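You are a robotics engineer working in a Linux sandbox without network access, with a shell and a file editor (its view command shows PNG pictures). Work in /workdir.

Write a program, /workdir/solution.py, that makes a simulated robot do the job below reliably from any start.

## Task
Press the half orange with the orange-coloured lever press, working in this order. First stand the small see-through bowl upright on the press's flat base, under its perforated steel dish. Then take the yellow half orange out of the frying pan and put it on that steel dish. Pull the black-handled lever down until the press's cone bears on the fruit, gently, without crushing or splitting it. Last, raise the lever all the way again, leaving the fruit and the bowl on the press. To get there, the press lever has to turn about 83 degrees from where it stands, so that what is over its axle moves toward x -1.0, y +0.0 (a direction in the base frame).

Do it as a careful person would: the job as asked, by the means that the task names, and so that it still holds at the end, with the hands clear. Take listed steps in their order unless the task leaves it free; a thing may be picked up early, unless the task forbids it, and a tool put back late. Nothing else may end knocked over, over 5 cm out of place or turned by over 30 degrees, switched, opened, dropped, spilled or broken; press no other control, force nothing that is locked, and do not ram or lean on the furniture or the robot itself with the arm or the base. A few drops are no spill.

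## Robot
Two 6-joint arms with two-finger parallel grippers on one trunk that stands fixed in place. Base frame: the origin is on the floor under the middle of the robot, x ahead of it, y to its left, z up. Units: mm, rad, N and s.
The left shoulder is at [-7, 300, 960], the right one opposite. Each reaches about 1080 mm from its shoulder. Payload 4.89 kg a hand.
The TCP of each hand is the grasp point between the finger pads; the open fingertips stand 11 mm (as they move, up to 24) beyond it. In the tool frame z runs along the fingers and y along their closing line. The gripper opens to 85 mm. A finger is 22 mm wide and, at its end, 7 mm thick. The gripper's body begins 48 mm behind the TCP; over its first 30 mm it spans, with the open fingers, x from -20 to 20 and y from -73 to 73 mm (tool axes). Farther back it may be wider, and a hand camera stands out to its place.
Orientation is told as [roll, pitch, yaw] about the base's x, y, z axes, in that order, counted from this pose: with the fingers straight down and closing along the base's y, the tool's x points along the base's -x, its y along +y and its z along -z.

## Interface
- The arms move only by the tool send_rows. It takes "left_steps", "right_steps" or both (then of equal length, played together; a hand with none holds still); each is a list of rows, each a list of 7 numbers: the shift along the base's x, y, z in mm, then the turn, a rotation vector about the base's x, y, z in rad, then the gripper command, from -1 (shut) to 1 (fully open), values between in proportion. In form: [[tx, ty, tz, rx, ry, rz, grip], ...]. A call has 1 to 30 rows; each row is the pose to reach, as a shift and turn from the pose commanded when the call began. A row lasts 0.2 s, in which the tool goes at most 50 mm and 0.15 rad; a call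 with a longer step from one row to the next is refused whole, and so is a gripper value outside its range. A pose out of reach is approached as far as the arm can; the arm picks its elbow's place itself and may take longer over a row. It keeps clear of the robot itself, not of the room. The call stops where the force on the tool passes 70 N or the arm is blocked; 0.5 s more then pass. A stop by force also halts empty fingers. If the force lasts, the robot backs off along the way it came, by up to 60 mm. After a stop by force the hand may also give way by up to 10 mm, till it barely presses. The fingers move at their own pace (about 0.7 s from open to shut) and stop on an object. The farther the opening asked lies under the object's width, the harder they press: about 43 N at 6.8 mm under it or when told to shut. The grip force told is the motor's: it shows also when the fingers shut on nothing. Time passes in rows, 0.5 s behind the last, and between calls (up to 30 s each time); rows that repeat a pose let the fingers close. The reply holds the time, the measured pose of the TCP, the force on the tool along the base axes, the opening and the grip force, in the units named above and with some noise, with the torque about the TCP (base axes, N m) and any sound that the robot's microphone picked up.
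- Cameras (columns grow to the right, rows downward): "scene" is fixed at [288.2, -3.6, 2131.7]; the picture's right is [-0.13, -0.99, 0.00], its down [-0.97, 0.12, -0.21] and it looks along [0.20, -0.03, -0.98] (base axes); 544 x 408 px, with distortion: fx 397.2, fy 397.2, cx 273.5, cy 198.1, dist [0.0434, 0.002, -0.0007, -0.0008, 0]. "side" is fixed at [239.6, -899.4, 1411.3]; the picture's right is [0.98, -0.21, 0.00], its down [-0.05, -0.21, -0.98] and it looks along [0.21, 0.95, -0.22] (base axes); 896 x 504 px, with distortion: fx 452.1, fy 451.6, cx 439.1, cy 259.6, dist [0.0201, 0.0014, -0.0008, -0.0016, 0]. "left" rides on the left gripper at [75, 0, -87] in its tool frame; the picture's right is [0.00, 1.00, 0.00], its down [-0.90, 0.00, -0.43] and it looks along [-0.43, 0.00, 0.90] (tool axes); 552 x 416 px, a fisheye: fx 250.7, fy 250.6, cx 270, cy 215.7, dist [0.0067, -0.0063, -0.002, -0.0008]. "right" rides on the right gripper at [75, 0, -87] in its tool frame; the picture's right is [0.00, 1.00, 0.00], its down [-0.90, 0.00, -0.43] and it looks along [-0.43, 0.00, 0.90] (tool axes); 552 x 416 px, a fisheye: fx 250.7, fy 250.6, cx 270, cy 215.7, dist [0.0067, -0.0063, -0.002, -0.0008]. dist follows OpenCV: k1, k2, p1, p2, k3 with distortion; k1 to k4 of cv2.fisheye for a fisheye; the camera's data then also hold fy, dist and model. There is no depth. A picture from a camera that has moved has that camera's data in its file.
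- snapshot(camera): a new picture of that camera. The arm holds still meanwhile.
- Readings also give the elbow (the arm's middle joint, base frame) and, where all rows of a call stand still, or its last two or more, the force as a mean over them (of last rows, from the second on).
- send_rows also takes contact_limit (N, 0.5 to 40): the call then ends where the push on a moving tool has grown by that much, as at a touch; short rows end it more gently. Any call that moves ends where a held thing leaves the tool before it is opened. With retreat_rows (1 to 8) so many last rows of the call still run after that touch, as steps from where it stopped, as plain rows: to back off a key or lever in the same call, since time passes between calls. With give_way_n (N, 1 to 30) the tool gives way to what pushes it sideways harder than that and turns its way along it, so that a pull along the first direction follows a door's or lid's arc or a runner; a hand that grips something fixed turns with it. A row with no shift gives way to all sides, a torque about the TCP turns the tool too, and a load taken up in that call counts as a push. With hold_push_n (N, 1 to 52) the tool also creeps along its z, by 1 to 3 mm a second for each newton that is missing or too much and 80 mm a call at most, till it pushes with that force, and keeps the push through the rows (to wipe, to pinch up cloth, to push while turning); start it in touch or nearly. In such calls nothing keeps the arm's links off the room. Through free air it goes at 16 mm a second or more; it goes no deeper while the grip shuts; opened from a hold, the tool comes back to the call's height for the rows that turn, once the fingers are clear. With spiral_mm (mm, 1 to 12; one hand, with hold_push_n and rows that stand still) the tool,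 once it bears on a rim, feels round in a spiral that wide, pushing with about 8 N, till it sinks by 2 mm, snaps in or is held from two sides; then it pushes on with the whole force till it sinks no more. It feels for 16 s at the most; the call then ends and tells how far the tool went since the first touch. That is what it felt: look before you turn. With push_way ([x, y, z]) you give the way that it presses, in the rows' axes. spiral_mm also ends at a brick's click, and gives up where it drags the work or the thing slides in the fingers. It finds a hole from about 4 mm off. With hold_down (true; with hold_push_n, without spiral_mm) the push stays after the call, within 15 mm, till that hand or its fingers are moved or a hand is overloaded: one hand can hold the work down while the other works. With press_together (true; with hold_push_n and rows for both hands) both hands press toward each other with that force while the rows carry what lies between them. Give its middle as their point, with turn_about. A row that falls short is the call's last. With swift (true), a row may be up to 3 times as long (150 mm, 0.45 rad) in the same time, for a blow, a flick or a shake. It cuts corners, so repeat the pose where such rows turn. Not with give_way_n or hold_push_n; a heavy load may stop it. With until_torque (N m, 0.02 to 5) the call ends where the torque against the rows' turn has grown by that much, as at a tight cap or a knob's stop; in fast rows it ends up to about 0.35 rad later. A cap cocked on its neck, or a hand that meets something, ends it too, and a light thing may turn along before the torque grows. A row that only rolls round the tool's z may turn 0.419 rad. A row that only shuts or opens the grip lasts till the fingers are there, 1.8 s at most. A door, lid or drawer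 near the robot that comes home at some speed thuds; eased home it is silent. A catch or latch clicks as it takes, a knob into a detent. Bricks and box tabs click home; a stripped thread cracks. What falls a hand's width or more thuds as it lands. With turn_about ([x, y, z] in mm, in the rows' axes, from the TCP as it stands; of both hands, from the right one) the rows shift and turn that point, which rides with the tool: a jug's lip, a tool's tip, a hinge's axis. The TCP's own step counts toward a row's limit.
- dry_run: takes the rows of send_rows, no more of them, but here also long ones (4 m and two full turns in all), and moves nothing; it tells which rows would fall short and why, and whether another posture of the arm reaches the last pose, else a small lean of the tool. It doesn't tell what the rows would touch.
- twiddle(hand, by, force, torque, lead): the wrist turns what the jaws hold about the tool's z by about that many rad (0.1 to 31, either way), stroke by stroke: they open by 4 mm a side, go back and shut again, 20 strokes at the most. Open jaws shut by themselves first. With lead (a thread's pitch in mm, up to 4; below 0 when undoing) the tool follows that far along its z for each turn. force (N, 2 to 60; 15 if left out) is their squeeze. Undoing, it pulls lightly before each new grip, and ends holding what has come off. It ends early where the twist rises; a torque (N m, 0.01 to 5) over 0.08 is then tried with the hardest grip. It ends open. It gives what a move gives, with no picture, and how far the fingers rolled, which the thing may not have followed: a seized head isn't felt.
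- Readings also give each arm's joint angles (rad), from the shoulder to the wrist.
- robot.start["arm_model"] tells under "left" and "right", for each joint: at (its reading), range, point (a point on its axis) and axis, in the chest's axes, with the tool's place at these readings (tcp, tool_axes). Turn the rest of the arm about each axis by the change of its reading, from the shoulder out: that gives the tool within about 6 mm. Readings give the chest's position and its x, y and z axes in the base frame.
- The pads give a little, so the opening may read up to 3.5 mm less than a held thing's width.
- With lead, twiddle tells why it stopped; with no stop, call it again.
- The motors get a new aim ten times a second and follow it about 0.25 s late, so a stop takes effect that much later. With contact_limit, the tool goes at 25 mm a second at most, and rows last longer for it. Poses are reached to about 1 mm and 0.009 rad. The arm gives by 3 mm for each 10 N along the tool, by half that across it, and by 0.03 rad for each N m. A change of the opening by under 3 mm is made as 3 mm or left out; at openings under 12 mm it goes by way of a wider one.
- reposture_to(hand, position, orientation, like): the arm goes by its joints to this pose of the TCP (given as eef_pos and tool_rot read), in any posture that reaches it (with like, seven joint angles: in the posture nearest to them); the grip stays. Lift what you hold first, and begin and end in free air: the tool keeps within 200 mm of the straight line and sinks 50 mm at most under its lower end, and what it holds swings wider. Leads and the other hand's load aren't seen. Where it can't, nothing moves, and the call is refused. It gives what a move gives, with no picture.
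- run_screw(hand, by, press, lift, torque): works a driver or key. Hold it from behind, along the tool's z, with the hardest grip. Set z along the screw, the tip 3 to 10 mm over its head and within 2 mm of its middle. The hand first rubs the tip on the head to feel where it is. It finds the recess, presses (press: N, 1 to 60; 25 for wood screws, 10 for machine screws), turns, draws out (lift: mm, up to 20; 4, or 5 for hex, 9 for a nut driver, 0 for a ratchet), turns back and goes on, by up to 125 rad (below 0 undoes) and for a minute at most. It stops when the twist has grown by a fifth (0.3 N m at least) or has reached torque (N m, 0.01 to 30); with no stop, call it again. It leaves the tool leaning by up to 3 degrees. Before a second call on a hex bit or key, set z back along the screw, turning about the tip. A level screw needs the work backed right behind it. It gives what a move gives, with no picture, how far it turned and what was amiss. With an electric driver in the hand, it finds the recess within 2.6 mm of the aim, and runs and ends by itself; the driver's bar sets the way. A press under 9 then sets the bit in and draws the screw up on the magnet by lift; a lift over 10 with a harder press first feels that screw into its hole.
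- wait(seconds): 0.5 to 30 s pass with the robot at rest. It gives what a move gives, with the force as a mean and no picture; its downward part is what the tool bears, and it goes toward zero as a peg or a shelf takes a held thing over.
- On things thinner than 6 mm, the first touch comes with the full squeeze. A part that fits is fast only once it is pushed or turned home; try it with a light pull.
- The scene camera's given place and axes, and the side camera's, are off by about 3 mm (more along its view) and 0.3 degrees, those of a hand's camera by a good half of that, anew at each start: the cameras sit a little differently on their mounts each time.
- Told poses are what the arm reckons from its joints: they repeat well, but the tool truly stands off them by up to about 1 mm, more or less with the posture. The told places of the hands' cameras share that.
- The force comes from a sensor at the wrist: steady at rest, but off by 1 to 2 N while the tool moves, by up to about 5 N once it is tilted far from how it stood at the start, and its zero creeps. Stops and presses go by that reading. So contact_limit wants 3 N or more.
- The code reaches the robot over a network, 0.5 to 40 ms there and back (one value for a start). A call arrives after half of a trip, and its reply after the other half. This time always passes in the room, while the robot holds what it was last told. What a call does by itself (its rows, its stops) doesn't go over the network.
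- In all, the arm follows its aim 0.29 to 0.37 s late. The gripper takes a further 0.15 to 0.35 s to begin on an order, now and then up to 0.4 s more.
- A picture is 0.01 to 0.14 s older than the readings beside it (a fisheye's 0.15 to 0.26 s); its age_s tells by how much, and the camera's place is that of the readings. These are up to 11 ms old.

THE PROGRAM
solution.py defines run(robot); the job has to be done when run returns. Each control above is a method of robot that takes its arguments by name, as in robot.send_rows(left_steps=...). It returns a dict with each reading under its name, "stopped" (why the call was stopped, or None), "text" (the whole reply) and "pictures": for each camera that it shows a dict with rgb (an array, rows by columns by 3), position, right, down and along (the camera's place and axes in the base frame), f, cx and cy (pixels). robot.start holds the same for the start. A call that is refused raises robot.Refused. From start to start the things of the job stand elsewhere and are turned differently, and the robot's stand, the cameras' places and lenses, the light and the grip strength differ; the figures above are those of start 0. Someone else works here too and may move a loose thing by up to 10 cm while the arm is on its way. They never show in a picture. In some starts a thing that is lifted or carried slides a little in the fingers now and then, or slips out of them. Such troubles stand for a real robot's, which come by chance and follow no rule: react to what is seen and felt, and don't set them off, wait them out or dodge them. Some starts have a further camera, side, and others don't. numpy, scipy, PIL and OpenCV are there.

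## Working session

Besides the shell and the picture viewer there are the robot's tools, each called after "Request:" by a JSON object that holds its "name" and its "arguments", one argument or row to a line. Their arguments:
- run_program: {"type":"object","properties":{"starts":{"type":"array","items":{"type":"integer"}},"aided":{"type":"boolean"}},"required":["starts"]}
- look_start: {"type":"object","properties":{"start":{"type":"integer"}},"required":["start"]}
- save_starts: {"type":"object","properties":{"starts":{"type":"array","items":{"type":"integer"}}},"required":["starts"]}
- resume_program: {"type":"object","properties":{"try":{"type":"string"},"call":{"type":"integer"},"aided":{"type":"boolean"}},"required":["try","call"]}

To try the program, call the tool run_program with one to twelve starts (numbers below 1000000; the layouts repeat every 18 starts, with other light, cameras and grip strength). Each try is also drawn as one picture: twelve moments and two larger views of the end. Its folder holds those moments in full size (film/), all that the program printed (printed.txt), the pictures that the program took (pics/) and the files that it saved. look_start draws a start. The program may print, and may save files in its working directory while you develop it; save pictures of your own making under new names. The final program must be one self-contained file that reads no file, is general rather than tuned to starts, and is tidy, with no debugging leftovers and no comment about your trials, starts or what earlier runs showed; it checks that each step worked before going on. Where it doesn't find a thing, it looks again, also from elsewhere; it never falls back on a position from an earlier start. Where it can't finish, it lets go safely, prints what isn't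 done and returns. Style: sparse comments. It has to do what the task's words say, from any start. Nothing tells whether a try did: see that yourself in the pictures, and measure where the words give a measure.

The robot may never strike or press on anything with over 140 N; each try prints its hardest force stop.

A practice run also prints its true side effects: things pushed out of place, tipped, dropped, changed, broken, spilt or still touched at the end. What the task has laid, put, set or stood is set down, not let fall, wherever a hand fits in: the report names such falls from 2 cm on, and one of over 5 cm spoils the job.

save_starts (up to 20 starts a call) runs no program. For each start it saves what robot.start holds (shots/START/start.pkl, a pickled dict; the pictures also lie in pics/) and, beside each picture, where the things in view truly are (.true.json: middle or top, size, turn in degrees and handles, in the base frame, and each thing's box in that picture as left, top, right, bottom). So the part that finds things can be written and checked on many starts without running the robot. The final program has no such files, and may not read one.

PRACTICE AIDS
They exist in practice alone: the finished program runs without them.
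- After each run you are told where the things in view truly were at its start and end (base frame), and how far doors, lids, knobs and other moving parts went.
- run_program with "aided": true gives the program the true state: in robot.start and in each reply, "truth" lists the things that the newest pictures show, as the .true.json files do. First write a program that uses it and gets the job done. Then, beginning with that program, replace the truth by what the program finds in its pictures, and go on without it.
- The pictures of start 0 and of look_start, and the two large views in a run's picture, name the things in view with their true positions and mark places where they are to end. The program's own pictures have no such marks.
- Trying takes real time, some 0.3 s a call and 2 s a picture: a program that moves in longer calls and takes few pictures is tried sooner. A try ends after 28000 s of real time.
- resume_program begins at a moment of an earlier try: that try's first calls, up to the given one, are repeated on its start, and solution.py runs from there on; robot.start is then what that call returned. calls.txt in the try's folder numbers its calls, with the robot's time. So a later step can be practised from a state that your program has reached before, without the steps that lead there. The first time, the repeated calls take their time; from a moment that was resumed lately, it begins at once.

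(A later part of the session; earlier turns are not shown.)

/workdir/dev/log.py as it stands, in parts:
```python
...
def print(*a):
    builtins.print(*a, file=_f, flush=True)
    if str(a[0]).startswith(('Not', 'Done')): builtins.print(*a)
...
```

```bash
cd /workdir && sed -n 760,1211p solution.py
```

```text
        for index in np.argsort(-score)[:4]:
            if gap[index] >= 18 and self.hand.move(pick(poses, index)):
                break
        return self.snap("left")

    def search(self, name, notice, spots, size, distance):
        """Looks at one spot after another, each time from a new place, until the thing is noticed."""
        used = []
        for spot in spots:
            view = self.look_at(np.array(spot, float), size, distance, used, (name,))
            used.append(view.eye)
            if notice(view):
                return
        raise Unfinished(f"the {name} is not to be seen")


class Job(Cell):
    def __init__(self, robot):
        super().__init__(robot)
        self.bowl = self.fruit = self.dome = self.lever = None
        self.steps = {"stand the bowl under the dish": self.place_bowl,
                      "put the fruit on the dish": self.place_fruit,
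                      "press the fruit and raise the lever": self.press,
                      "leave bowl and fruit on the press": self.check}

    def find_press(self):
        pictures = [picture for name, picture in self.robot.start["pictures"].items() if name != "side"]
        for shift in ((0, 120, 0), (0, -180, 0), (-80, 120, 0), None):
            frame = spot_press(pictures)
            if frame is not None:
                frame, share = fit_press(pictures, frame)
                if share > 0.25:
                    self.frame = frame
                    return pictures
            if shift is None:
                raise Unfinished("the press is not to be seen")
            for hand in (self.hand, self.helper):
                hand.slide((hand.pose[0] + np.multiply(shift, (1, hand.side, 1)), hand.pose[1]), 20, touch=10)
            pictures = [self.snap(camera).picture for camera in ("scene", "left", "right")]

    def survey(self):
        pictures = self.find_press()
        self.room.set_pan_anywhere()
        self.helper.move((np.array([-40.0, -215.0, 215.0]), axes_from(Y, Z)),
                         via=[(np.array([-180.0, -200.0, 390.0]), FINGERS_DOWN)])
        pictures.append(self.snap("right").picture)
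        self.hand.move((np.array([0.0, 140.0, 340.0]), turn(-0.3 * Y) @ FINGERS_DOWN))
        pictures.append(self.snap("left").picture)
        from_hands = [picture for picture in pictures if picture.get("model") == "fisheye"]
        self.frame, share = fit_press(from_hands, self.frame)
        if share < 0.3:
            raise Unfinished("the press could not be measured")
        views = [View(picture, self.frame) for picture in pictures]
        lid = see_pot(views)
        if lid is not None:
            self.room.set_pot(lid)
        if not self.notice_pan(views[-1]):
            self.search("pan", self.notice_pan, [(110, y, PAN_RIM) for y in (300, 250, 400)], PAN_RADIUS, 280)
        self.notice_bowl(views[-1])
        self.notice_fruit(views[-1])

    def notice_pan(self, view):
        rim = see_pan(view)
        if rim is not None:
            self.room.set_pan(rim)
        return rim is not None

    # ------------------------------------------------------------ bowl

    def notice_bowl(self, view):
        rim = see_bowl(view, self.room)
        if rim is not None:
            self.bowl = rim
            self.room.set_bowl(rim)
        return rim is not None

    def find_bowl(self):
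        spots = [] if self.bowl is None else [self.bowl] * 2
        spots += [(x, y, BOWL_HEIGHT) for x, y in ((220, 80), (0, 40), (120, 100), (220, 80), (-20, 0))]
        self.search("bowl", self.notice_bowl, spots, BOWL_RADIUS, 290)

    def bowl_placed(self):
        return norm(self.bowl - BOWL_PLACE) < 20 and self.bowl[2] > BOWL_PLACE[2] - 1

    def bowl_route(self, option):
        """A path for the bowl from just above where it stands to just before its place, and the grip there."""
        hand, (azimuth, sway, side, _) = self.hand, option
        p, r = rim_grip(self.bowl, azimuth, sway, side, WALL_LEAN)
        wall = np.vstack([(radius + 2) * ring(20) - (depth - 2) * Z for radius, depth in BOWL_BODY])
        rim, upright = (self.bowl - p) @ r, r[2]

        def level_and_low(pose):
            height = (pose[0] + pose[1] @ rim)[..., 2]
            return 12 * (1 - (pose[1] @ upright)[..., 2]) + 2e-5 * (height - 80) ** 2

        ends = np.radians(range(100, 231, 10))
        places = rim_grip(BOWL_PLACE + 6 * heading(ends), ends, sway, side, WALL_LEAN + 0.09)
        gap = hand.clearance(places, 8, ("base", "bowl"))
        end = np.argmax(gap - 4 * np.abs(ends - 2.8) - np.abs(ends - azimuth))
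        place = pick(places, end)
        outside = place[0] + 28 * heading(ends[end]) + 16 * Z, place[1]
        turns = np.radians([165, 150, 145]) if azimuth > 1.7 else (azimuth, azimuth, (azimuth + ends[end]) / 2)
        spots = np.array([(140, 95, 140), (50, 95, 120), (-30, 60, 85)])
        via = [rim_grip(spot, angle, sway, side, WALL_LEAN)
               for spot, angle in zip(spots, turns) if spot[0] < self.bowl[0] - 30]
        load = np.c_[(self.bowl + wall - p) @ r, np.full(len(wall), 3.0)]
        with hand.carrying("bowl", load, 8):
            lifts = rim_grip(self.bowl + 7 * ring(12) + 22 * Z, np.full(12, azimuth), *option[1:])
            crowding = np.exp(-hand.gaps(lifts)[0] / 8).sum(-1)
            path = hand.plan(pick(lifts, crowding.argmin()), outside, via, level_and_low)
        return path and (path, place, load)

    def bowl_grips(self):
        options = choices(np.radians(range(-90, 270, 10)), np.radians(range(-20, 21, 5)), (1, -1), np.radians([11, 15]))
        grips = rim_grip(self.bowl, *options)
        gap = np.min([self.hand.clearance(backed(grips, back), 38, ("counter", "base", "bowl"))
                      for back in (0, 25, 50)], 0)
        azimuth, sway, side, lean = options
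        score = (np.minimum(gap, 28) - 20 * np.abs(sway + 0.1) - 25 * (WALL_LEAN - lean)
                 + 3 * side - 5 * np.abs(azimuth - 2.8))
        score[gap < 4] = -np.inf
        for _ in range(5):
            best = np.argmax(score)
            if score[best] == -np.inf:
                return
            yield options[:, best]
            score[(np.abs(azimuth - azimuth[best]) < 0.3) & (side == side[best])] = -np.inf

    def reach_bowl(self):
        """Hovers over the rim and looks once more; gives the grip and the route if the bowl is still there."""
        for ceiling, option in itertools.product((170, 400), self.bowl_grips()):
            route = self.bowl_route(option)
            if route and route[0][0][:, 2].max() < ceiling and self.hand.move(backed(rim_grip(self.bowl, *option), 50)):
                expected, points = self.bowl, route[0][0]
                if self.notice_bowl(self.snap("left")) and norm(self.bowl - expected) < 8:
                    points += np.clip(1 - np.arange(len(points)) / 16, 0, 1)[:, None] * (self.bowl - expected)
                    return rim_grip(self.bowl, *option), route
                break
        return None

    def take_bowl(self, grip):
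        hand = self.hand
        if hand.play(stack([hand.pose, backed(grip, 35), grip]), 5, touch=4):
            hand.grip(0)
            if 3 < hand.read("width") < 16:
                return True
            hand.grip(38)
        hand.slide(backed(hand.pose, 45), touch=8)
        return False

    def carry_bowl(self, path, place, load):
        hand = self.hand
        with hand.carrying("bowl", load):
            return (hand.slide(pick(path, 0), touch=8) and hand.follow(path)
                    and hand.slide(raised(place, 3), step=3, touch=5))

    def release_bowl(self):
        hand = self.hand
        if hand.read("width") > 3:
            hand.slide(raised(hand.pose, 35 - hand.pose[0][2]), step=2, touch=3.5)
        hand.grip(24)
        p, r = hand.pose
        out = unit(r[:, 1] * (1, 1, 0)) * -np.sign(r[2, 1])
        self.bowl = p - (BOWL_RADIUS - 1) * out + 4 * Z
        self.room.set_bowl(self.bowl)
        tipping = [turn(angle * np.cross(Z, out)) @ r for angle in (0.25, 0.4)]
        if not hand.move(backed((p + 22 * Z, tipping[1]), 45), via=[(p + 16 * Z + 2 * out, tipping[0])]):
            hand.slide(backed(hand.pose, 45), touch=6)
        self.bowl[2] = self.room.floor(self.bowl * (1, 1, 0)) + BOWL_HEIGHT

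    def place_bowl(self):
        for attempt in itertools.count():
            self.find_bowl()
            if self.bowl_placed():
                return
            if attempt == ATTEMPTS:
                raise Unfinished("the bowl could not be brought to its place")
            self.hand.grip(38)
            reached = self.reach_bowl()
            if reached and self.take_bowl(reached[0]):
                try:
                    self.carry_bowl(*reached[1])
                finally:
                    self.release_bowl()

    # ------------------------------------------------------------ fruit

    def notice_fruit(self, view):
        self.notice_pan(view)
        seen = see_upturned_fruit(view, self.room) or see_fruit(view, self.room)
        if seen is not None:
            self.fruit, self.dome = seen
            self.room.set_fruit(self.fruit)
        return seen is not None

    def find_fruit(self):
        pan = self.room.pan - 30 * Z
        spots = [] if self.fruit is None else [self.fruit + 15 * Z] * 2
        spots += [pan, pan, (0, 60, 60), (220, 80, 20), (0, 240, STOVE_TOP), FRUIT_PLACE + 15 * Z]
        self.search("fruit", self.notice_fruit, spots, FRUIT_RADIUS, 230)

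    def fruit_placed(self):
        return norm(self.fruit - FRUIT_PLACE) < 8 and self.dome[2] > 0.95

    def flat_in_pan(self):
        return self.dome[2] > 0.99 and self.room.floor(self.fruit) == PAN_FLOOR

    def dome_grip(self, point, axis, width, propping=False):
        """The freest grip along a dome's axis with the fingers closing along a level line."""
        hand, axes = self.hand, axes_from(np.tile(-axis, (36, 1)), ring(36))
        grips = np.tile(point, (36, 1)), axes
        score = np.min([hand.clearance(backed(grips, back), width, ("fruit",)) for back in (12, 30, 50)], 0)
        score += np.minimum(hand.gaps(backed(grips, 40), width, ("fruit",))[0].min(-1), 30)
        if propping:
            middle = np.r_[self.room.pan[:2], PAN_FLOOR]
            gap = np.min([hand.clearance(on_edge(middle - reach * ring(36), axes, PROP_TILT), 64, ("fruit",))
                          for reach in (45, 66)], 0)
            score += 3 * np.minimum(gap, 14)
        return pick(grips, np.argmax(score - 3 * norm(turn_between(FINGERS_DOWN, axes)) - 200 * np.abs(axes[:, 2, 1])))

    def slanting_grip(self, face, slants):
        """The freest grip across a cut face with the hand at a slant, the camera on top where that is positive."""
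        azimuth, slant = choices(np.radians(range(-140, 141, 10)), np.radians(slants))
        grips = backed((face, turn(azimuth[:, None] * Z) @ turn(slant[:, None] * Y) @ FINGERS_DOWN), 6)
        gap = np.min([self.hand.clearance(backed(grips, back), 85, ("fruit",)) for back in (0, 25, 50)], 0)
        variety = np.random.uniform(0, 3, len(gap))  # so that another attempt comes from another side
        return pick(grips, np.argmax(np.minimum(gap, 12) + 40 * np.abs(slant) - 2 * np.abs(azimuth) + variety))

    def pinch(self):
        """Closes on the fruit firmly enough to lift it and too lightly to hurt it."""
        hand, width = self.hand, 2 * FRUIT_RADIUS - 6.5
        for _ in range(3):
            hand.grip(width)
            force = hand.read("gripper_force")
            if not 1 < force < FRUIT_PINCH:
                return force > 1
            unsqueezed = hand.read("width") + force / FRUIT_STIFFNESS
            hand.grip(width + 7)
            # Jaws that barely reach the fruit chatter on it, so they aim well under its width.
            width = min(max(unsqueezed - 5.8, 2 * FRUIT_RADIUS - 9.5), width - 1)
        return False

    def holds_fruit(self):
        return self.hand.read("gripper_force") > 2

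    def reach_fruit(self, grip):
        """Hovers with open fingers and looks once more; True if the fruit still lies there."""
        expected = self.fruit
        self.hand.grip(85)
        seen = self.hand.move(backed(grip, 45)) and self.notice_fruit(self.snap("left"))
        return seen and norm(self.fruit - expected) < 10

    def leave_fruit(self):
        self.hand.grip(85)
        self.hand.slide(backed(self.hand.pose, 45), touch=8)

    def take_fruit(self):
        hand = self.hand
        grip = self.dome_grip(self.fruit + fingertip(76) * self.dome, self.dome, 85, self.flat_in_pan())
        if not self.reach_fruit(grip):
            return False
        grip = self.fruit + fingertip(76) * self.dome, axes_from(-self.dome, grip[1][:, 0])
        if hand.play(stack([hand.pose, backed(grip, 30), backed(grip, 20)]), 5, touch=4):
            hand.grip(76)
            hand.slide(backed(grip, -8), step=1, touch=3)
            if (hand.pose[0] - grip[0]) @ self.dome < 8:
                hand.slide(backed(hand.pose, fingertip(64) - fingertip(76) - 1))
                if self.pinch():
                    return True
        self.leave_fruit()
        return False

    def turn_fruit_over(self):
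        """Takes an upturned fruit at a slant and lays it on the dish with a level hand, so that it tips face down."""
        hand = self.hand
        grip = self.slanting_grip(self.fruit, range(30, 56, 5))
        if not self.reach_fruit(grip):
            return
        grip = backed((self.fruit, grip[1]), 6)
        if hand.play(stack([hand.pose, backed(grip, 35), grip]), 5, touch=4):
            hand.grip(76)
            if self.pinch():
                place = backed(self.slanting_grip(FRUIT_PLACE + 42 * Z, (-80, -85, -90)), -7)
                upright = raised((grip[0], axes_from(-Z, grip[1][:, 0])), 80)
                try:
                    with hand.carrying("fruit", np.array([[0, 0, 6, FRUIT_RADIUS]])):
                        if hand.slide(raised(hand.pose, 12), touch=6) and self.holds_fruit():
                            hand.move(place, [upright, raised(backed(place, 70), 30)])
                finally:
                    self.release_fruit()
                return
        self.leave_fruit()

    def deepen_grip(self):
        """Lying flat, the fruit is only caught by its edge: lean it on the pan's wall and reach further round it."""
        hand = self.hand
        p, r = hand.pose
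        face, out = p + EDGE_GRIP * r[:, 2], unit(-r[:, 0] * (1, 1, 0))
        middle = np.r_[self.room.pan[:2], face[2]]
        path = [on_edge(face + part * (middle + 66 * out - face), r, part * PROP_TILT) for part in np.linspace(0, 1, 5)]
        if not hand.play(stack([hand.pose, *path]), 6, touch=6):
            return False
        hand.slide(on_edge(middle + 84 * out, r, PROP_TILT), step=2, touch=4)
        free = hand.force[2]
        for _ in range(3):
            hand.slide(raised(hand.pose, -1.5))
            if hand.force[2] > free + 1.2:
                break
        hand.grip(2 * FRUIT_RADIUS + 1)
        hand.slide((hand.pose[0] + 2.5 * out - 8 * Z, hand.pose[1]), step=1, touch=4)
        return self.pinch()

    def lift_fruit(self):
        p, r = self.hand.pose
        inward = -r[:, 2] * (1, 1, 0)
        level = p + 20 * Z + 90 * inward, axes_from(-Z, r[:, 0])
        return self.hand.play(stack([(p, r), (p + 6 * Z + 16 * inward, r), level]), 5, touch=6) and self.holds_fruit()

    def carry_fruit(self):
        hand = self.hand
        depth = fingertip(65) - 6
        place = self.dome_grip(FRUIT_PLACE + fingertip(65) * Z, Z, 72)
        over = raised(hand.pose, max(place[0][2] + 22 - hand.pose[0][2], 25))
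        with hand.carrying("fruit", np.array([(*(26 * way[:2]), depth, 8) for way in ring(10)])):
            if not hand.move(raised(place, 14), [over], lambda pose: 12 * (1 + pose[1][..., 2, 2])):
                return False
        face = see_held_fruit(self.snap("left"), hand.pose[0] - depth * Z)
        if face is not None:
            hand.slide((hand.pose[0] + np.clip(FRUIT_PLACE - face, -8, 8) * (1, 1, 0), place[1]))
        return True

    def release_fruit(self):
        hand = self.hand
        p, r = hand.pose
        self.fruit = np.r_[p[:2], self.room.floor(p)]
        if self.holds_fruit():
            hand.slide(raised(hand.pose, self.fruit[2] + 6 - p[2]), step=1.5, touch=3)
        hand.grip(76)
        hand.slide(backed(hand.pose, 38), touch=8)
        self.room.set_fruit(self.fruit)

    def place_fruit(self):
        for attempt in itertools.count():
            self.find_fruit()
            if self.fruit_placed():
                return
            if attempt == ATTEMPTS:
                raise Unfinished("the fruit could not be brought to its place")
            if self.dome[2] < 0:
                self.turn_fruit_over()
            elif self.take_fruit():
                try:
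                    if (not self.flat_in_pan() or self.deepen_grip()) and self.lift_fruit():
                        self.carry_fruit()
                finally:
                    self.release_fruit()

    # ------------------------------------------------------------ lever

    def find_lever(self):
        def notice(view):
            self.lever = see_lever(view)
            return self.lever is not None

        if not notice(self.snap("right")):
            self.search("lever", notice, [PIVOT + 120 * lever_line(angle) for angle in (1.5, 1.0, 0.4)], 40, 300)
        if abs(self.lever - LEVER_UP) < 0.05:
            self.lever = LEVER_UP
        self.room.set_lever(self.lever)

    def swing(self, angle, step, touch):
        arc = np.linspace(self.lever, angle, int(abs(angle - self.lever) / 0.03) + 2)
        done = self.hand.play(stack([handle_grip(part) for part in arc]), step, touch)
        self.hand.grip(self.hand.opening)
        x, _, z = backed(self.hand.pose, 3)[0] - PIVOT
        self.lever = np.arctan2(z, -x)
        return done

    def take_lever(self):
        hand = self.hand
        self.find_lever()
        hand.grip(70)
        if not hand.move(backed(handle_grip(self.lever), 60)):
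            return False
        if not hand.slide(handle_grip(self.lever), touch=5):
            hand.slide(backed(handle_grip(self.lever), 60), touch=8)
            return False
        hand.grip(34)
        return True

    def lower_lever(self):
        """Brings the cone down on the fruit and holds a light push on it."""
        hand = self.hand
        if not self.swing(np.radians(22), 10, 12):
            return False
        free = hand.force[2]
        for _ in range(20):
            push = hand.force[2] - free
            if push > LEVER_PUSH - 1:
                self.reading = self.robot.wait(seconds=2)
                return self.lever < np.radians(17)
            if push < 2 and self.lever > np.radians(13.5):
                self.swing(np.radians(4), 2, 4)
            else:
                self.swing(self.lever - min((LEVER_PUSH - push) / 2.5, 1.5) / LEVER_GRIP, 2, None)
        return False

    def raise_lever(self):
        self.swing(self.lever + 0.25, 3, None)
        self.swing(LEVER_UP - 0.06, 10, 12)
        self.swing(LEVER_UP + 0.06, 2, 4)
        self.hand.grip(70)
        self.hand.slide(backed(self.hand.pose, 70), touch=8)
        self.find_lever()

    def press(self):
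        pressed = False
        for _ in range(4):
            if not pressed and not (self.notice_bowl(self.snap("right")) and self.bowl_placed()):
                self.place_bowl()
            if self.take_lever():
                try:
                    pressed = pressed or self.lower_lever()
                finally:
                    self.raise_lever()
                if pressed and self.lever == LEVER_UP:
                    return
                if not pressed:
                    self.place_fruit()
        raise Unfinished("the lever is not all the way up" if pressed else "the cone did not come to bear on the fruit")

    def check(self):
        self.find_fruit()
        if norm(self.fruit - FRUIT_PLACE) > 15:
            self.place_fruit()
        self.place_bowl()

    def withdraw(self):
        if self.room.pan is not None:
            self.hand.move(REST)


def run(robot):
    job = Job(robot)
    try:
        job.survey()
        for name, step in list(job.steps.items()):
            step()
            del job.steps[name]
    except (Unfinished, robot.Refused) as trouble:
        print(f"Not done: {'; '.join(job.steps)} ({trouble})")
    job.withdraw()
```

Request:
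{"name": "run_program", "arguments": {
  "starts": [300,301,302,303,304,305,306,307,308,309,310,311]
}}

```text
start 300: the program ran to its end; ended at 213 s after 83 calls; force stops 0; side effects: none; picture: runs/063_start300/film.png
truly, at the start (base frame, mm): clear bowl middle [805.0, -122.0, 883.0], turned 0.0 degrees; press foot top [535.0, -210.0, 874.0], turned -90.0 degrees; orange half middle [650.0, 65.0, 1005.0], turned 0.0 degrees; press dish top [540.0, -210.0, 1032.0], turned -90.0 degrees; press lever middle [627.0, -210.0, 1221.0], turned to 95.0 degrees (shut 0.0, open 95.0); ginger root middle [663.0, -339.0, 1574.0], turned 60.0 degrees; steel plate middle [700.0, -350.0, 1570.0], turned 0.0 degrees; yellow-rimmed sieve middle [700.0, -384.0, 1610.0], turned -90.0 degrees
truly, at the end (base frame, mm): clear bowl middle [521.0, -209.0, 897.0], turned -34.0 degrees; press foot top [535.0, -210.0, 874.0], turned -90.0 degrees; orange half middle [538.0, -210.0, 1048.0], turned -40.0 degrees; press dish top [540.0, -210.0, 1032.0], turned -90.0 degrees; press lever middle [627.0, -210.0, 1221.0], turned to 95.0 degrees (shut 0.0, open 95.0); citrus press middle [555.0, -210.0, 976.0], turned -90.0 degrees; frying pan middle [594.0, 109.0, 1016.0], turned 141.0 degrees; right stove knob middle [475.0, 105.0, 911.0], turned to 0.0 degrees (shut 0.0, open 160.0); salt bowl lid middle [822.0, -245.0, 939.0], turned 0.0 degrees; salt bowl middle [822.0, -245.0, 891.0], turned 0.0 degrees
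truly, parts that move: press lever turns from 0 (shut) to 95 (open) degrees: 95 at the start, 9.1 to 95 on the way, 95 at the end; right stove knob turns from 0 (shut) to 160 (open) degrees: 0 at the start, 0 to 0 on the way, 0 at the end

start 301: the program ran to its end; ended at 217 s after 84 calls; force stops 0; side effects: none; picture: runs/063_start301/film.png
truly, at the start (base frame, mm): clear bowl middle [855.0, -72.0, 883.0], turned 0.0 degrees; press foot top [585.0, -160.0, 874.0], turned -90.0 degrees; orange half middle [700.0, 115.0, 1005.0], turned 0.0 degrees; press dish top [590.0, -160.0, 1032.0], turned -90.0 degrees; press lever middle [677.0, -160.0, 1221.0], turned to 95.0 degrees (shut 0.0, open 95.0)
truly, at the end (base frame, mm): clear bowl middle [579.0, -162.0, 897.0], turned -33.0 degrees; press foot top [585.0, -160.0, 874.0], turned -90.0 degrees; orange half middle [588.0, -159.0, 1048.0], turned -40.0 degrees; press dish top [590.0, -160.0, 1032.0], turned -90.0 degrees; press lever middle [677.0, -160.0, 1221.0], turned to 95.0 degrees (shut 0.0, open 95.0); citrus press middle [605.0, -160.0, 976.0], turned -90.0 degrees; frying pan middle [644.0, 161.0, 1016.0], turned 141.0 degrees; right stove knob middle [525.0, 155.0, 911.0], turned to 0.0 degrees (shut 0.0, open 160.0); salt bowl lid middle [872.0, -195.0, 939.0], turned 0.0 degrees; salt bowl middle [872.0, -195.0, 891.0], turned 0.0 degrees
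truly, parts that move: press lever turns from 0 (shut) to 95 (open) degrees: 95 at the start, 9.3 to 95 on the way, 95 at the end; right stove knob turns from 0 (shut) to 160 (open) degrees: 0 at the start, 0 to 0 on the way, 0 at the end

start 302: the program ran to its end; ended at 256 s after 103 calls; force stops 0; side effects: none; picture: runs/063_start302/film.png
truly, at the start (base frame, mm): clear bowl middle [805.0, -72.0, 883.0], turned 0.0 degrees; press foot top [535.0, -160.0, 874.0], turned -90.0 degrees; orange half middle [650.0, 115.0, 1005.0], turned 0.0 degrees; press dish top [540.0, -160.0, 1032.0], turned -90.0 degrees; press lever middle [627.0, -160.0, 1221.0], turned to 95.0 degrees (shut 0.0, open 95.0); steel plate middle [700.0, -300.0, 1570.0], turned 0.0 degrees; yellow-rimmed sieve middle [700.0, -334.0, 1610.0], turned -90.0 degrees
truly, at the end (base frame, mm): clear bowl middle [530.0, -158.0, 897.0], turned -33.0 degrees; press foot top [535.0, -160.0, 874.0], turned -90.0 degrees; orange half middle [537.0, -160.0, 1048.0], turned -41.0 degrees; press dish top [540.0, -160.0, 1032.0], turned -90.0 degrees; press lever middle [627.0, -160.0, 1221.0], turned to 95.0 degrees (shut 0.0, open 95.0); citrus press middle [555.0, -160.0, 976.0], turned -90.0 degrees; frying pan middle [605.0, 159.0, 1016.0], turned 142.0 degrees; right stove knob middle [475.0, 155.0, 911.0], turned to 0.0 degrees (shut 0.0, open 160.0); salt bowl lid middle [822.0, -195.0, 939.0], turned 0.0 degrees; salt bowl middle [822.0, -195.0, 891.0], turned 0.0 degrees
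truly, parts that move: press lever turns from 0 (shut) to 95 (open) degrees: 95 at the start, 9.1 to 95 on the way, 95 at the end; right stove knob turns from 0 (shut) to 160 (open) degrees: 0 at the start, 0 to 0 on the way, 0 at the end; big red cooker switch turns from 0 (shut) to 22 (open) degrees: 0 at the start, 0 to 0 on the way, 0 at the end

start 303: the program ran to its end; ended at 218 s after 87 calls; force stops 0; side effects: none; picture: runs/063_start303/film.png
truly, at the start (base frame, mm): clear bowl middle [905.0, -72.0, 883.0], turned 0.0 degrees; press foot top [635.0, -160.0, 874.0], turned -90.0 degrees; orange half middle [750.0, 115.0, 1005.0], turned 0.0 degrees; press dish top [640.0, -160.0, 1032.0], turned -90.0 degrees; press lever middle [727.0, -160.0, 1221.0], turned to 95.0 degrees (shut 0.0, open 95.0)
truly, at the end (base frame, mm): clear bowl middle [630.0, -160.0, 897.0], turned -32.0 degrees; press foot top [635.0, -160.0, 874.0], turned -90.0 degrees; orange half middle [637.0, -162.0, 1048.0], turned 35.0 degrees; press dish top [640.0, -160.0, 1032.0], turned -90.0 degrees; press lever middle [727.0, -160.0, 1221.0], turned to 95.0 degrees (shut 0.0, open 95.0); citrus press middle [655.0, -160.0, 976.0], turned -90.0 degrees; frying pan middle [694.0, 160.0, 1016.0], turned 141.0 degrees; right stove knob middle [575.0, 155.0, 911.0], turned to 0.0 degrees (shut 0.0, open 160.0); salt bowl lid middle [922.0, -195.0, 939.0], turned 0.0 degrees; salt bowl middle [922.0, -195.0, 891.0], turned 0.0 degrees
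truly, parts that move: press lever turns from 0 (shut) to 95 (open) degrees: 95 at the start, 9 to 95 on the way, 95 at the end; right stove knob turns from 0 (shut) to 160 (open) degrees: 0 at the start, 0 to 0 on the way, 0 at the end

start 304: the program ran to its end; ended at 215 s after 83 calls; force stops 0; side effects: none; picture: runs/063_start304/film.png
truly, at the start (base frame, mm): clear bowl middle [905.0, -72.0, 883.0], turned 0.0 degrees; press foot top [635.0, -160.0, 874.0], turned -90.0 degrees; orange half middle [750.0, 115.0, 1005.0], turned 0.0 degrees; press dish top [640.0, -160.0, 1032.0], turned -90.0 degrees; press lever middle [727.0, -160.0, 1221.0], turned to 95.0 degrees (shut 0.0, open 95.0)
truly, at the end (base frame, mm): clear bowl middle [629.0, -160.0, 897.0], turned -33.0 degrees; press foot top [635.0, -160.0, 874.0], turned -90.0 degrees; orange half middle [639.0, -160.0, 1048.0], turned 40.0 degrees; press dish top [640.0, -160.0, 1032.0], turned -90.0 degrees; press lever middle [727.0, -160.0, 1221.0], turned to 95.0 degrees (shut 0.0, open 95.0); citrus press middle [655.0, -160.0, 976.0], turned -90.0 degrees; frying pan middle [694.0, 162.0, 1016.0], turned 141.0 degrees; right stove knob middle [575.0, 155.0, 911.0], turned to 0.0 degrees (shut 0.0, open 160.0); salt bowl lid middle [922.0, -195.0, 939.0], turned 0.0 degrees; salt bowl middle [922.0, -195.0, 891.0], turned 0.0 degrees
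truly, parts that move: press lever turns from 0 (shut) to 95 (open) degrees: 95 at the start, 9.5 to 95 on the way, 95 at the end; right stove knob turns from 0 (shut) to 160 (open) degrees: 0 at the start, 0 to 0 on the way, 0 at the end

start 305: the program ran to its end; ended at 216 s after 83 calls; force stops 0; side effects: none; picture: runs/063_start305/film.png
truly, at the start (base frame, mm): clear bowl middle [905.0, -72.0, 883.0], turned 0.0 degrees; press foot top [635.0, -160.0, 874.0], turned -90.0 degrees; orange half middle [750.0, 115.0, 1005.0], turned 0.0 degrees; press dish top [640.0, -160.0, 1032.0], turned -90.0 degrees; press lever middle [727.0, -160.0, 1221.0], turned to 95.0 degrees (shut 0.0, open 95.0)
truly, at the end (base frame, mm): clear bowl middle [628.0, -159.0, 897.0], turned -33.0 degrees; press foot top [635.0, -160.0, 874.0], turned -90.0 degrees; orange half middle [638.0, -158.0, 1048.0], turned -40.0 degrees; press dish top [640.0, -160.0, 1032.0], turned -90.0 degrees; press lever middle [727.0, -160.0, 1221.0], turned to 95.0 degrees (shut 0.0, open 95.0); citrus press middle [655.0, -160.0, 976.0], turned -90.0 degrees; frying pan middle [694.0, 160.0, 1016.0], turned 141.0 degrees; right stove knob middle [575.0, 155.0, 911.0], turned to 0.0 degrees (shut 0.0, open 160.0); salt bowl lid middle [922.0, -195.0, 939.0], turned 0.0 degrees; salt bowl middle [922.0, -195.0, 891.0], turned 0.0 degrees
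truly, parts that move: press lever turns from 0 (shut) to 95 (open) degrees: 95 at the start, 9.3 to 95 on the way, 95 at the end; right stove knob turns from 0 (shut) to 160 (open) degrees: 0 at the start, 0 to 0 on the way, 0 at the end

start 306: the program ran to its end; ended at 230 s after 90 calls; force stops 0; side effects: none; picture: runs/063_start306/film.png
truly, at the start (base frame, mm): clear bowl middle [787.0, -49.0, 883.0], turned 98.0 degrees; press foot top [535.0, -160.0, 874.0], turned -90.0 degrees; orange half middle [650.0, 115.0, 1005.0], turned 0.0 degrees; press dish top [540.0, -160.0, 1032.0], turned -90.0 degrees; press lever middle [627.0, -160.0, 1221.0], turned to 95.0 degrees (shut 0.0, open 95.0); ginger root middle [663.0, -289.0, 1574.0], turned 60.0 degrees; steel plate middle [700.0, -300.0, 1570.0], turned 0.0 degrees; yellow-rimmed sieve middle [700.0, -334.0, 1610.0], turned -90.0 degrees
truly, at the end (base frame, mm): clear bowl middle [528.0, -158.0, 897.0], turned 57.0 degrees; press foot top [535.0, -160.0, 874.0], turned -90.0 degrees; orange half middle [537.0, -161.0, 1048.0], turned -42.0 degrees; press dish top [540.0, -160.0, 1032.0], turned -90.0 degrees; press lever middle [627.0, -160.0, 1221.0], turned to 95.0 degrees (shut 0.0, open 95.0); citrus press middle [555.0, -160.0, 976.0], turned -90.0 degrees; frying pan middle [594.0, 160.0, 1016.0], turned 141.0 degrees; right stove knob middle [475.0, 155.0, 911.0], turned to 0.0 degrees (shut 0.0, open 160.0); salt bowl lid middle [822.0, -195.0, 939.0], turned 0.0 degrees; salt bowl middle [822.0, -195.0, 891.0], turned 0.0 degrees
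truly, parts that move: press lever turns from 0 (shut) to 95 (open) degrees: 95 at the start, 9 to 95 on the way, 95 at the end; right stove knob turns from 0 (shut) to 160 (open) degrees: 0 at the start, 0 to 0 on the way, 0 at the end

start 307: the program ran to its end; ended at 221 s after 86 calls; force stops 0; side effects: none; picture: runs/063_start307/film.png
truly, at the start (base frame, mm): clear bowl middle [823.0, -5.0, 883.0], turned -175.0 degrees; press foot top [585.0, -110.0, 874.0], turned -90.0 degrees; orange half middle [700.0, 165.0, 1005.0], turned 0.0 degrees; press dish top [590.0, -110.0, 1032.0], turned -90.0 degrees; press lever middle [677.0, -110.0, 1221.0], turned to 95.0 degrees (shut 0.0, open 95.0); ginger root middle [713.0, -239.0, 1574.0], turned 60.0 degrees; steel plate middle [750.0, -250.0, 1570.0], turned 0.0 degrees; yellow-rimmed sieve middle [750.0, -284.0, 1610.0], turned -90.0 degrees
truly, at the end (base frame, mm): clear bowl middle [580.0, -106.0, 897.0], turned 147.0 degrees; press foot top [585.0, -110.0, 874.0], turned -90.0 degrees; orange half middle [587.0, -109.0, 1048.0], turned -41.0 degrees; press dish top [590.0, -110.0, 1032.0], turned -90.0 degrees; press lever middle [677.0, -110.0, 1221.0], turned to 95.0 degrees (shut 0.0, open 95.0); citrus press middle [605.0, -110.0, 976.0], turned -90.0 degrees; frying pan middle [644.0, 212.0, 1016.0], turned 141.0 degrees; right stove knob middle [525.0, 205.0, 911.0], turned to 0.0 degrees (shut 0.0, open 160.0); salt bowl lid middle [872.0, -145.0, 939.0], turned 0.0 degrees; salt bowl middle [872.0, -145.0, 891.0], turned 0.0 degrees
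truly, parts that move: press lever turns from 0 (shut) to 95 (open) degrees: 95 at the start, 9.1 to 95 on the way, 95 at the end; right stove knob turns from 0 (shut) to 160 (open) degrees: 0 at the start, 0 to 0 on the way, 0 at the end

start 308: the program ran to its end; ended at 220 s after 89 calls; force stops 0; side effects: none; picture: runs/063_start308/film.png
truly, at the start (base frame, mm): clear bowl middle [827.0, -51.0, 884.0], turned 12.0 degrees; press foot top [585.0, -160.0, 874.0], turned -90.0 degrees; orange half middle [700.0, 115.0, 1005.0], turned 0.0 degrees; press dish top [590.0, -160.0, 1032.0], turned -90.0 degrees; press lever middle [677.0, -160.0, 1221.0], turned to 95.0 degrees (shut 0.0, open 95.0)
truly, at the end (base frame, mm): clear bowl middle [576.0, -158.0, 897.0], turned -36.0 degrees; press foot top [585.0, -160.0, 874.0], turned -90.0 degrees; orange half middle [587.0, -160.0, 1048.0], turned -40.0 degrees; press dish top [590.0, -160.0, 1032.0], turned -90.0 degrees; press lever middle [677.0, -160.0, 1221.0], turned to 95.0 degrees (shut 0.0, open 95.0); citrus press middle [605.0, -160.0, 976.0], turned -90.0 degrees; frying pan middle [644.0, 162.0, 1016.0], turned 141.0 degrees; right stove knob middle [525.0, 155.0, 911.0], turned to 0.0 degrees (shut 0.0, open 160.0); salt bowl lid middle [872.0, -195.0, 939.0], turned 0.0 degrees; salt bowl middle [872.0, -195.0, 891.0], turned 0.0 degrees
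truly, parts that move: press lever turns from 0 (shut) to 95 (open) degrees: 95 at the start, 9.1 to 95 on the way, 95 at the end; right stove knob turns from 0 (shut) to 160 (open) degrees: 0 at the start, 0 to 0 on the way, 0 at the end

start 309: the program ran to its end; ended at 272 s after 116 calls; force stops 0; side effects: none; picture: runs/063_start309/film.png
truly, at the start (base frame, mm): clear bowl middle [763.0, -4.0, 883.0], turned 2.0 degrees; press foot top [535.0, -110.0, 874.0], turned -90.0 degrees; orange half middle [650.0, 165.0, 1005.0], turned 0.0 degrees; press dish top [540.0, -110.0, 1032.0], turned -90.0 degrees; press lever middle [627.0, -110.0, 1221.0], turned to 95.0 degrees (shut 0.0, open 95.0); ginger root middle [663.0, -239.0, 1574.0], turned 60.0 degrees; steel plate middle [700.0, -250.0, 1570.0], turned 0.0 degrees; yellow-rimmed sieve middle [700.0, -284.0, 1610.0], turned -90.0 degrees
truly, at the end (base frame, mm): clear bowl middle [526.0, -109.0, 897.0], turned -31.0 degrees; press foot top [535.0, -110.0, 874.0], turned -90.0 degrees; orange half middle [536.0, -110.0, 1048.0], turned -37.0 degrees; press dish top [540.0, -110.0, 1032.0], turned -90.0 degrees; press lever middle [627.0, -110.0, 1221.0], turned to 95.0 degrees (shut 0.0, open 95.0); citrus press middle [555.0, -110.0, 976.0], turned -90.0 degrees; frying pan middle [598.0, 213.0, 1016.0], turned 141.0 degrees; right stove knob middle [475.0, 205.0, 911.0], turned to 0.0 degrees (shut 0.0, open 160.0); salt bowl lid middle [822.0, -145.0, 939.0], turned 0.0 degrees; salt bowl middle [822.0, -145.0, 891.0], turned 0.0 degrees
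truly, parts that move: press lever turns from 0 (shut) to 95 (open) degrees: 95 at the start, 9 to 95 on the way, 95 at the end; right stove knob turns from 0 (shut) to 160 (open) degrees: 0 at the start, 0 to 0 on the way, 0 at the end; big red cooker switch turns from 0 (shut) to 22 (open) degrees: 0 at the start, 0 to 0 on the way, 0 at the end

start 310: the program ran to its end; ended at 218 s after 87 calls; force stops 0; side effects: none; picture: runs/063_start310/film.png
truly, at the start (base frame, mm): clear bowl middle [775.0, -1.0, 883.0], turned 1.0 degrees; press foot top [485.0, -110.0, 874.0], turned -90.0 degrees; orange half middle [600.0, 165.0, 1005.0], turned 0.0 degrees; press dish top [490.0, -110.0, 1032.0], turned -90.0 degrees; press lever middle [577.0, -110.0, 1221.0], turned to 95.0 degrees (shut 0.0, open 95.0); ginger root middle [613.0, -239.0, 1574.0], turned 60.0 degrees; steel plate middle [650.0, -250.0, 1570.0], turned 0.0 degrees; yellow-rimmed sieve middle [650.0, -284.0, 1610.0], turned -90.0 degrees
truly, at the end (base frame, mm): clear bowl middle [479.0, -110.0, 897.0], turned -37.0 degrees; press foot top [485.0, -110.0, 874.0], turned -90.0 degrees; orange half middle [487.0, -111.0, 1048.0], turned -39.0 degrees; press dish top [490.0, -110.0, 1032.0], turned -90.0 degrees; press lever middle [577.0, -110.0, 1221.0], turned to 95.0 degrees (shut 0.0, open 95.0); citrus press middle [505.0, -110.0, 976.0], turned -90.0 degrees; frying pan middle [546.0, 213.0, 1016.0], turned 142.0 degrees; right stove knob middle [425.0, 205.0, 911.0], turned to 0.0 degrees (shut 0.0, open 160.0); salt bowl lid middle [772.0, -145.0, 939.0], turned 0.0 degrees; salt bowl middle [772.0, -145.0, 891.0], turned 0.0 degrees
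truly, parts that move: press lever turns from 0 (shut) to 95 (open) degrees: 95 at the start, 9.2 to 95 on the way, 95 at the end; right stove knob turns from 0 (shut) to 160 (open) degrees: 0 at the start, 0 to 0 on the way, 0 at the end

start 311: the program ran to its end; ended at 213 s after 84 calls; force stops 0; side effects: none; picture: runs/063_start311/film.png
truly, at the start (base frame, mm): clear bowl middle [774.0, 1.0, 883.0], turned 102.0 degrees; press foot top [485.0, -110.0, 874.0], turned -90.0 degrees; orange half middle [600.0, 165.0, 1005.0], turned 0.0 degrees; press dish top [490.0, -110.0, 1032.0], turned -90.0 degrees; press lever middle [577.0, -110.0, 1221.0], turned to 95.0 degrees (shut 0.0, open 95.0); steel plate middle [650.0, -250.0, 1570.0], turned 0.0 degrees; yellow-rimmed sieve middle [650.0, -284.0, 1610.0], turned -90.0 degrees
truly, at the end (base frame, mm): clear bowl middle [479.0, -108.0, 897.0], turned 64.0 degrees; press foot top [485.0, -110.0, 874.0], turned -90.0 degrees; orange half middle [487.0, -109.0, 1048.0], turned -40.0 degrees; press dish top [490.0, -110.0, 1032.0], turned -90.0 degrees; press lever middle [577.0, -110.0, 1221.0], turned to 95.0 degrees (shut 0.0, open 95.0); citrus press middle [505.0, -110.0, 976.0], turned -90.0 degrees; frying pan middle [545.0, 211.0, 1016.0], turned 141.0 degrees; right stove knob middle [425.0, 205.0, 911.0], turned to 0.0 degrees (shut 0.0, open 160.0); salt bowl lid middle [772.0, -145.0, 939.0], turned 0.0 degrees; salt bowl middle [772.0, -145.0, 891.0], turned 0.0 degrees
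truly, parts that move: press lever turns from 0 (shut) to 95 (open) degrees: 95 at the start, 9.1 to 95 on the way, 95 at the end; right stove knob turns from 0 (shut) to 160 (open) degrees: 0 at the start, 0 to 0 on the way, 0 at the end
```

```bash
cd /workdir && cp solution.py sol_v4.py && rm -rf src_v4 && cp -r src src_v4; for d in runs/063_*; do echo "$d: $(cat $d/printed.txt | head -3)"; done; ls runs/063_start309 runs/063_start309/pics; cat runs/063_start309/calls.txt | cut -c1-170
```

```text
runs/063_start300: 
runs/063_start301: 
runs/063_start302: 
runs/063_start303: 
runs/063_start304: 
runs/063_start305: 
runs/063_start306: 
runs/063_start307: 
runs/063_start308: 
runs/063_start309: 
runs/063_start310: 
runs/063_start311: 
runs/063_start309:
calls.txt
film
film.png
pics
printed.txt
solution.py

runs/063_start309/pics:
000_left.json
000_left.png
000_right.json
000_right.png
000_scene.json
000_scene.png
000_side.json
000_side.png
003_right.json
003_right.png
005_left.json
005_left.png
008_left.json
008_left.png
013_left.json
013_left.png
028_left.json
028_left.png
032_left.json
032_left.png
047_left.json
047_left.png
050_left.json
050_left.png
054_left.json
054_left.png
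069_left.json
069_left.png
073_left.json
073_left.png
097_left.json
097_left.png
105_left.json
105_left.png
106_right.json
106_right.png
107_right.json
107_right.png
141_right.json
141_right.png
143_left.json
143_left.png
145_left.json
145_left.png
1 6.0 s send_rows
2 6.0 s snapshot
3 9.3 s send_rows
4 9.3 s snapshot
5 13.4 s send_rows
6 13.5 s snapshot
7 15.9 s send_rows
8 19.7 s send_rows
9 21.4 s send_rows
10 21.5 s snapshot
11 25.0 s send_rows
12 26.8 s send_rows
13 28.7 s send_rows
14 39.5 s send_rows
15 44.6 s send_rows
16 46.1 s send_rows
17 47.9 s send_rows
18 51.2 s send_rows
19 52.5 s send_rows
20 54.3 s send_rows
21 54.4 s snapshot
22 56.7 s send_rows
23 58.8 s send_rows
24 58.8 s snapshot
25 62.3 s send_rows
26 64.2 s send_rows
27 66.0 s send_rows
28 68.4 s send_rows
29 71.5 s send_rows
30 73.1 s send_rows
31 74.8 s send_rows
32 78.7 s send_rows
33 79.9 s send_rows
34 81.8 s send_rows
35 81.8 s snapshot
36 86.3 s send_rows
37 86.3 s snapshot
38 89.3 s send_rows
39 92.5 s send_rows
40 92.6 s snapshot
41 95.1 s send_rows
42 96.8 s send_rows
43 101.4 s send_rows
44 102.4 s send_rows
45 104.7 s send_rows
46 106.4 s send_rows
47 108.0 s send_rows
48 112.5 s send_rows
49 114.1 s send_rows
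50 116.6 s send_rows
51 118.6 s send_rows
52 118.7 s snapshot
53 120.9 s send_rows
54 122.5 s send_rows
55 122.6 s snapshot
56 124.9 s send_rows
57 126.6 s send_rows
58 131.5 s send_rows
59 132.6 s send_rows
60 134.2 s send_rows
61 139.7 s send_rows
62 142.1 s send_rows
63 143.2 s send_rows
64 144.2 s send_rows
65 145.9 s send_rows
66 148.6 s send_rows
67 150.2 s send_rows
68 151.5 s send_rows
69 153.1 s send_rows
70 159.6 s send_rows
71 160.8 s send_rows
72 165.8 s send_rows
73 170.2 s send_rows
74 170.2 s snapshot
75 171.3 s send_rows
76 173.8 s send_rows
77 175.5 s send_rows
78 177.9 s send_rows
79 179.9 s send_rows
80 182.2 s send_rows
81 182.2 s snapshot
82 182.7 s snapshot
83 183.2 s snapshot
84 184.7 s send_rows
85 187.8 s send_rows
86 191.3 s send_rows
87 193.1 s send_rows
88 202.4 s send_rows
89 206.8 s send_rows
90 208.1 s send_rows
91 214.6 s send_rows
92 215.9 s send_rows
93 217.0 s send_rows
94 218.2 s send_rows
95 219.3 s send_rows
96 220.5 s send_rows
97 221.6 s send_rows
98 222.8 s send_rows
99 223.9 s send_rows
100 225.2 s send_rows
101 227.7 s wait
102 233.8 s send_rows
103 235.0 s send_rows
104 244.4 s send_rows
105 247.6 s send_rows
106 248.9 s send_rows
107 252.4 s send_rows
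108 253.6 s send_rows
109 255.5 s send_rows
110 259.3 s send_rows
111 259.4 s snapshot
112 263.3 s send_rows
113 263.3 s snapshot
114 266.6 s send_rows
115 266.6 s snapshot
116 272.1 s send_rows
```

View /workdir/runs/063_start309/film.png

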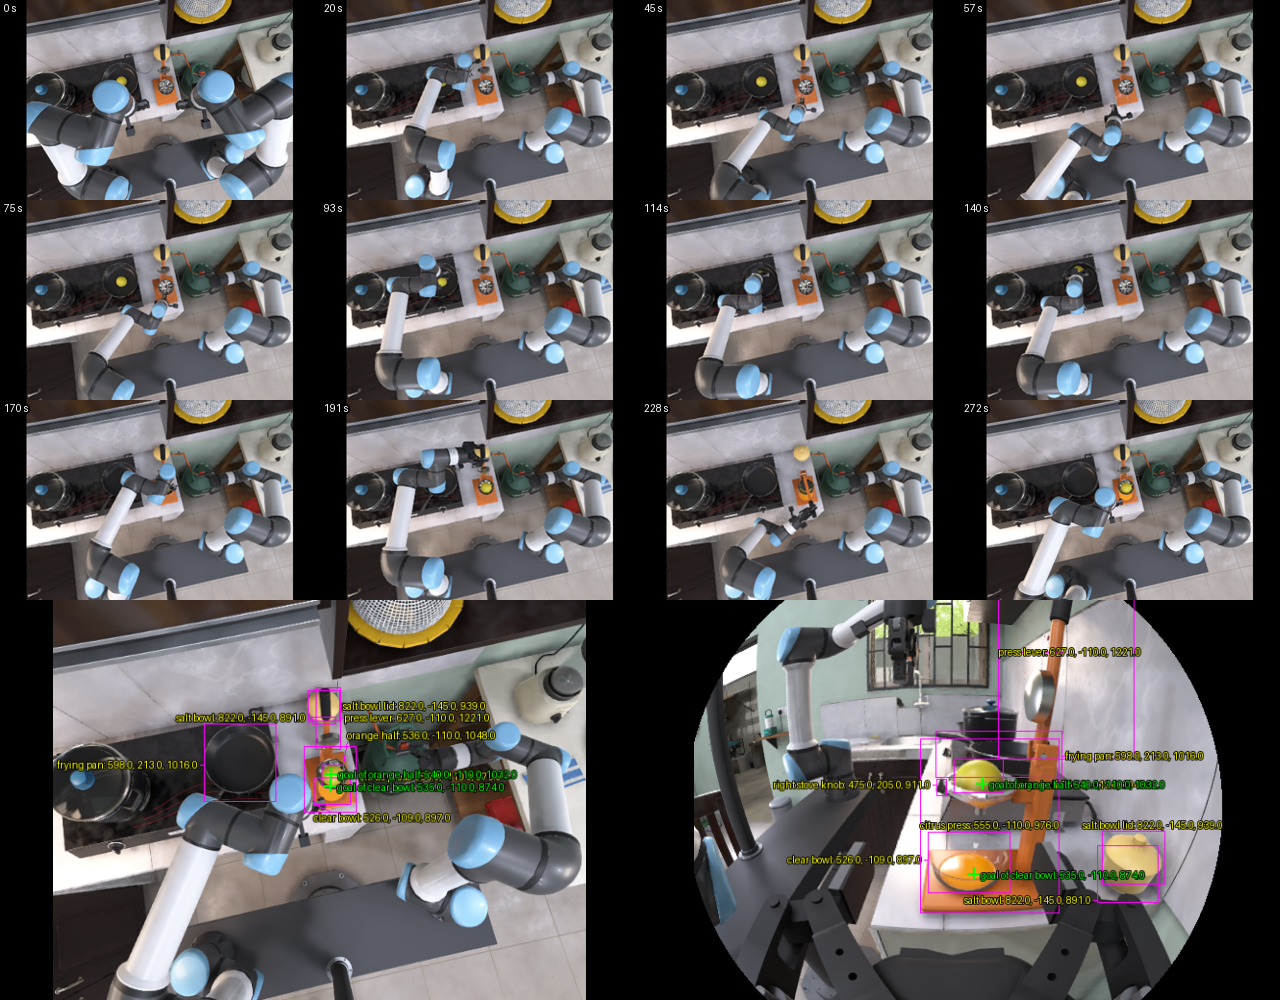

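```bash
cd /workdir && python - <<'E'
from PIL import Image, ImageDraw
import glob,os
def sheet(d,names,out):
    ims=[Image.open(f"{d}/pics/{n}.png").convert("RGB") for n in names]
    W,H=ims[0].size
    s=Image.new("RGB",(W*3,H*((len(ims)+2)//3)))
    for i,(im,n) in enumerate(zip(ims,names)):
        ImageDraw.Draw(im).text((5,5),n,fill=(255,255,0)); s.paste(im,(W*(i%3),H*(i//3)))
    s.save(out)
sheet("runs/063_start309",["028_left","032_left","047_left","054_left","069_left","073_left"],"/tmp/s309.png")
print(sorted(os.listdir("runs/063_start302/pics"))[1::2])
E
cat runs/063_start302/calls.txt | sed -n 20,62p | tr '\n' ';'
```

```text
['000_left.png', '000_right.png', '000_scene.png', '000_side.png', '003_right.png', '005_left.png', '008_left.png', '012_left.png', '029_left.png', '031_left.png', '035_left.png', '055_left.png', '059_left.png', '083_left.png', '091_left.png', '092_right.png', '093_right.png', '126_right.png', '128_left.png', '130_left.png']
20 59.2 s send_rows;21 59.3 s snapshot;22 63.6 s send_rows;23 63.7 s snapshot;24 66.2 s send_rows;25 69.5 s send_rows;26 69.5 s snapshot;27 71.9 s send_rows;28 73.5 s send_rows;29 78.8 s send_rows;30 79.9 s send_rows;31 82.1 s send_rows;32 88.0 s send_rows;33 90.8 s send_rows;34 91.8 s send_rows;35 93.5 s send_rows;36 96.1 s send_rows;37 97.7 s send_rows;38 99.4 s send_rows;39 101.8 s send_rows;40 104.5 s send_rows;41 104.5 s snapshot;42 106.8 s send_rows;43 109.1 s send_rows;44 109.1 s snapshot;45 111.5 s send_rows;46 113.1 s send_rows;47 118.4 s send_rows;48 119.5 s send_rows;49 121.7 s send_rows;50 127.2 s send_rows;51 130.0 s send_rows;52 131.0 s send_rows;53 132.1 s send_rows;54 133.5 s send_rows;55 136.1 s send_rows;56 138.4 s send_rows;57 144.8 s send_rows;58 146.0 s send_rows;59 147.5 s send_rows;60 152.1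 s send_rows;61 156.5 s send_rows;62 156.6 s snapshot;
```

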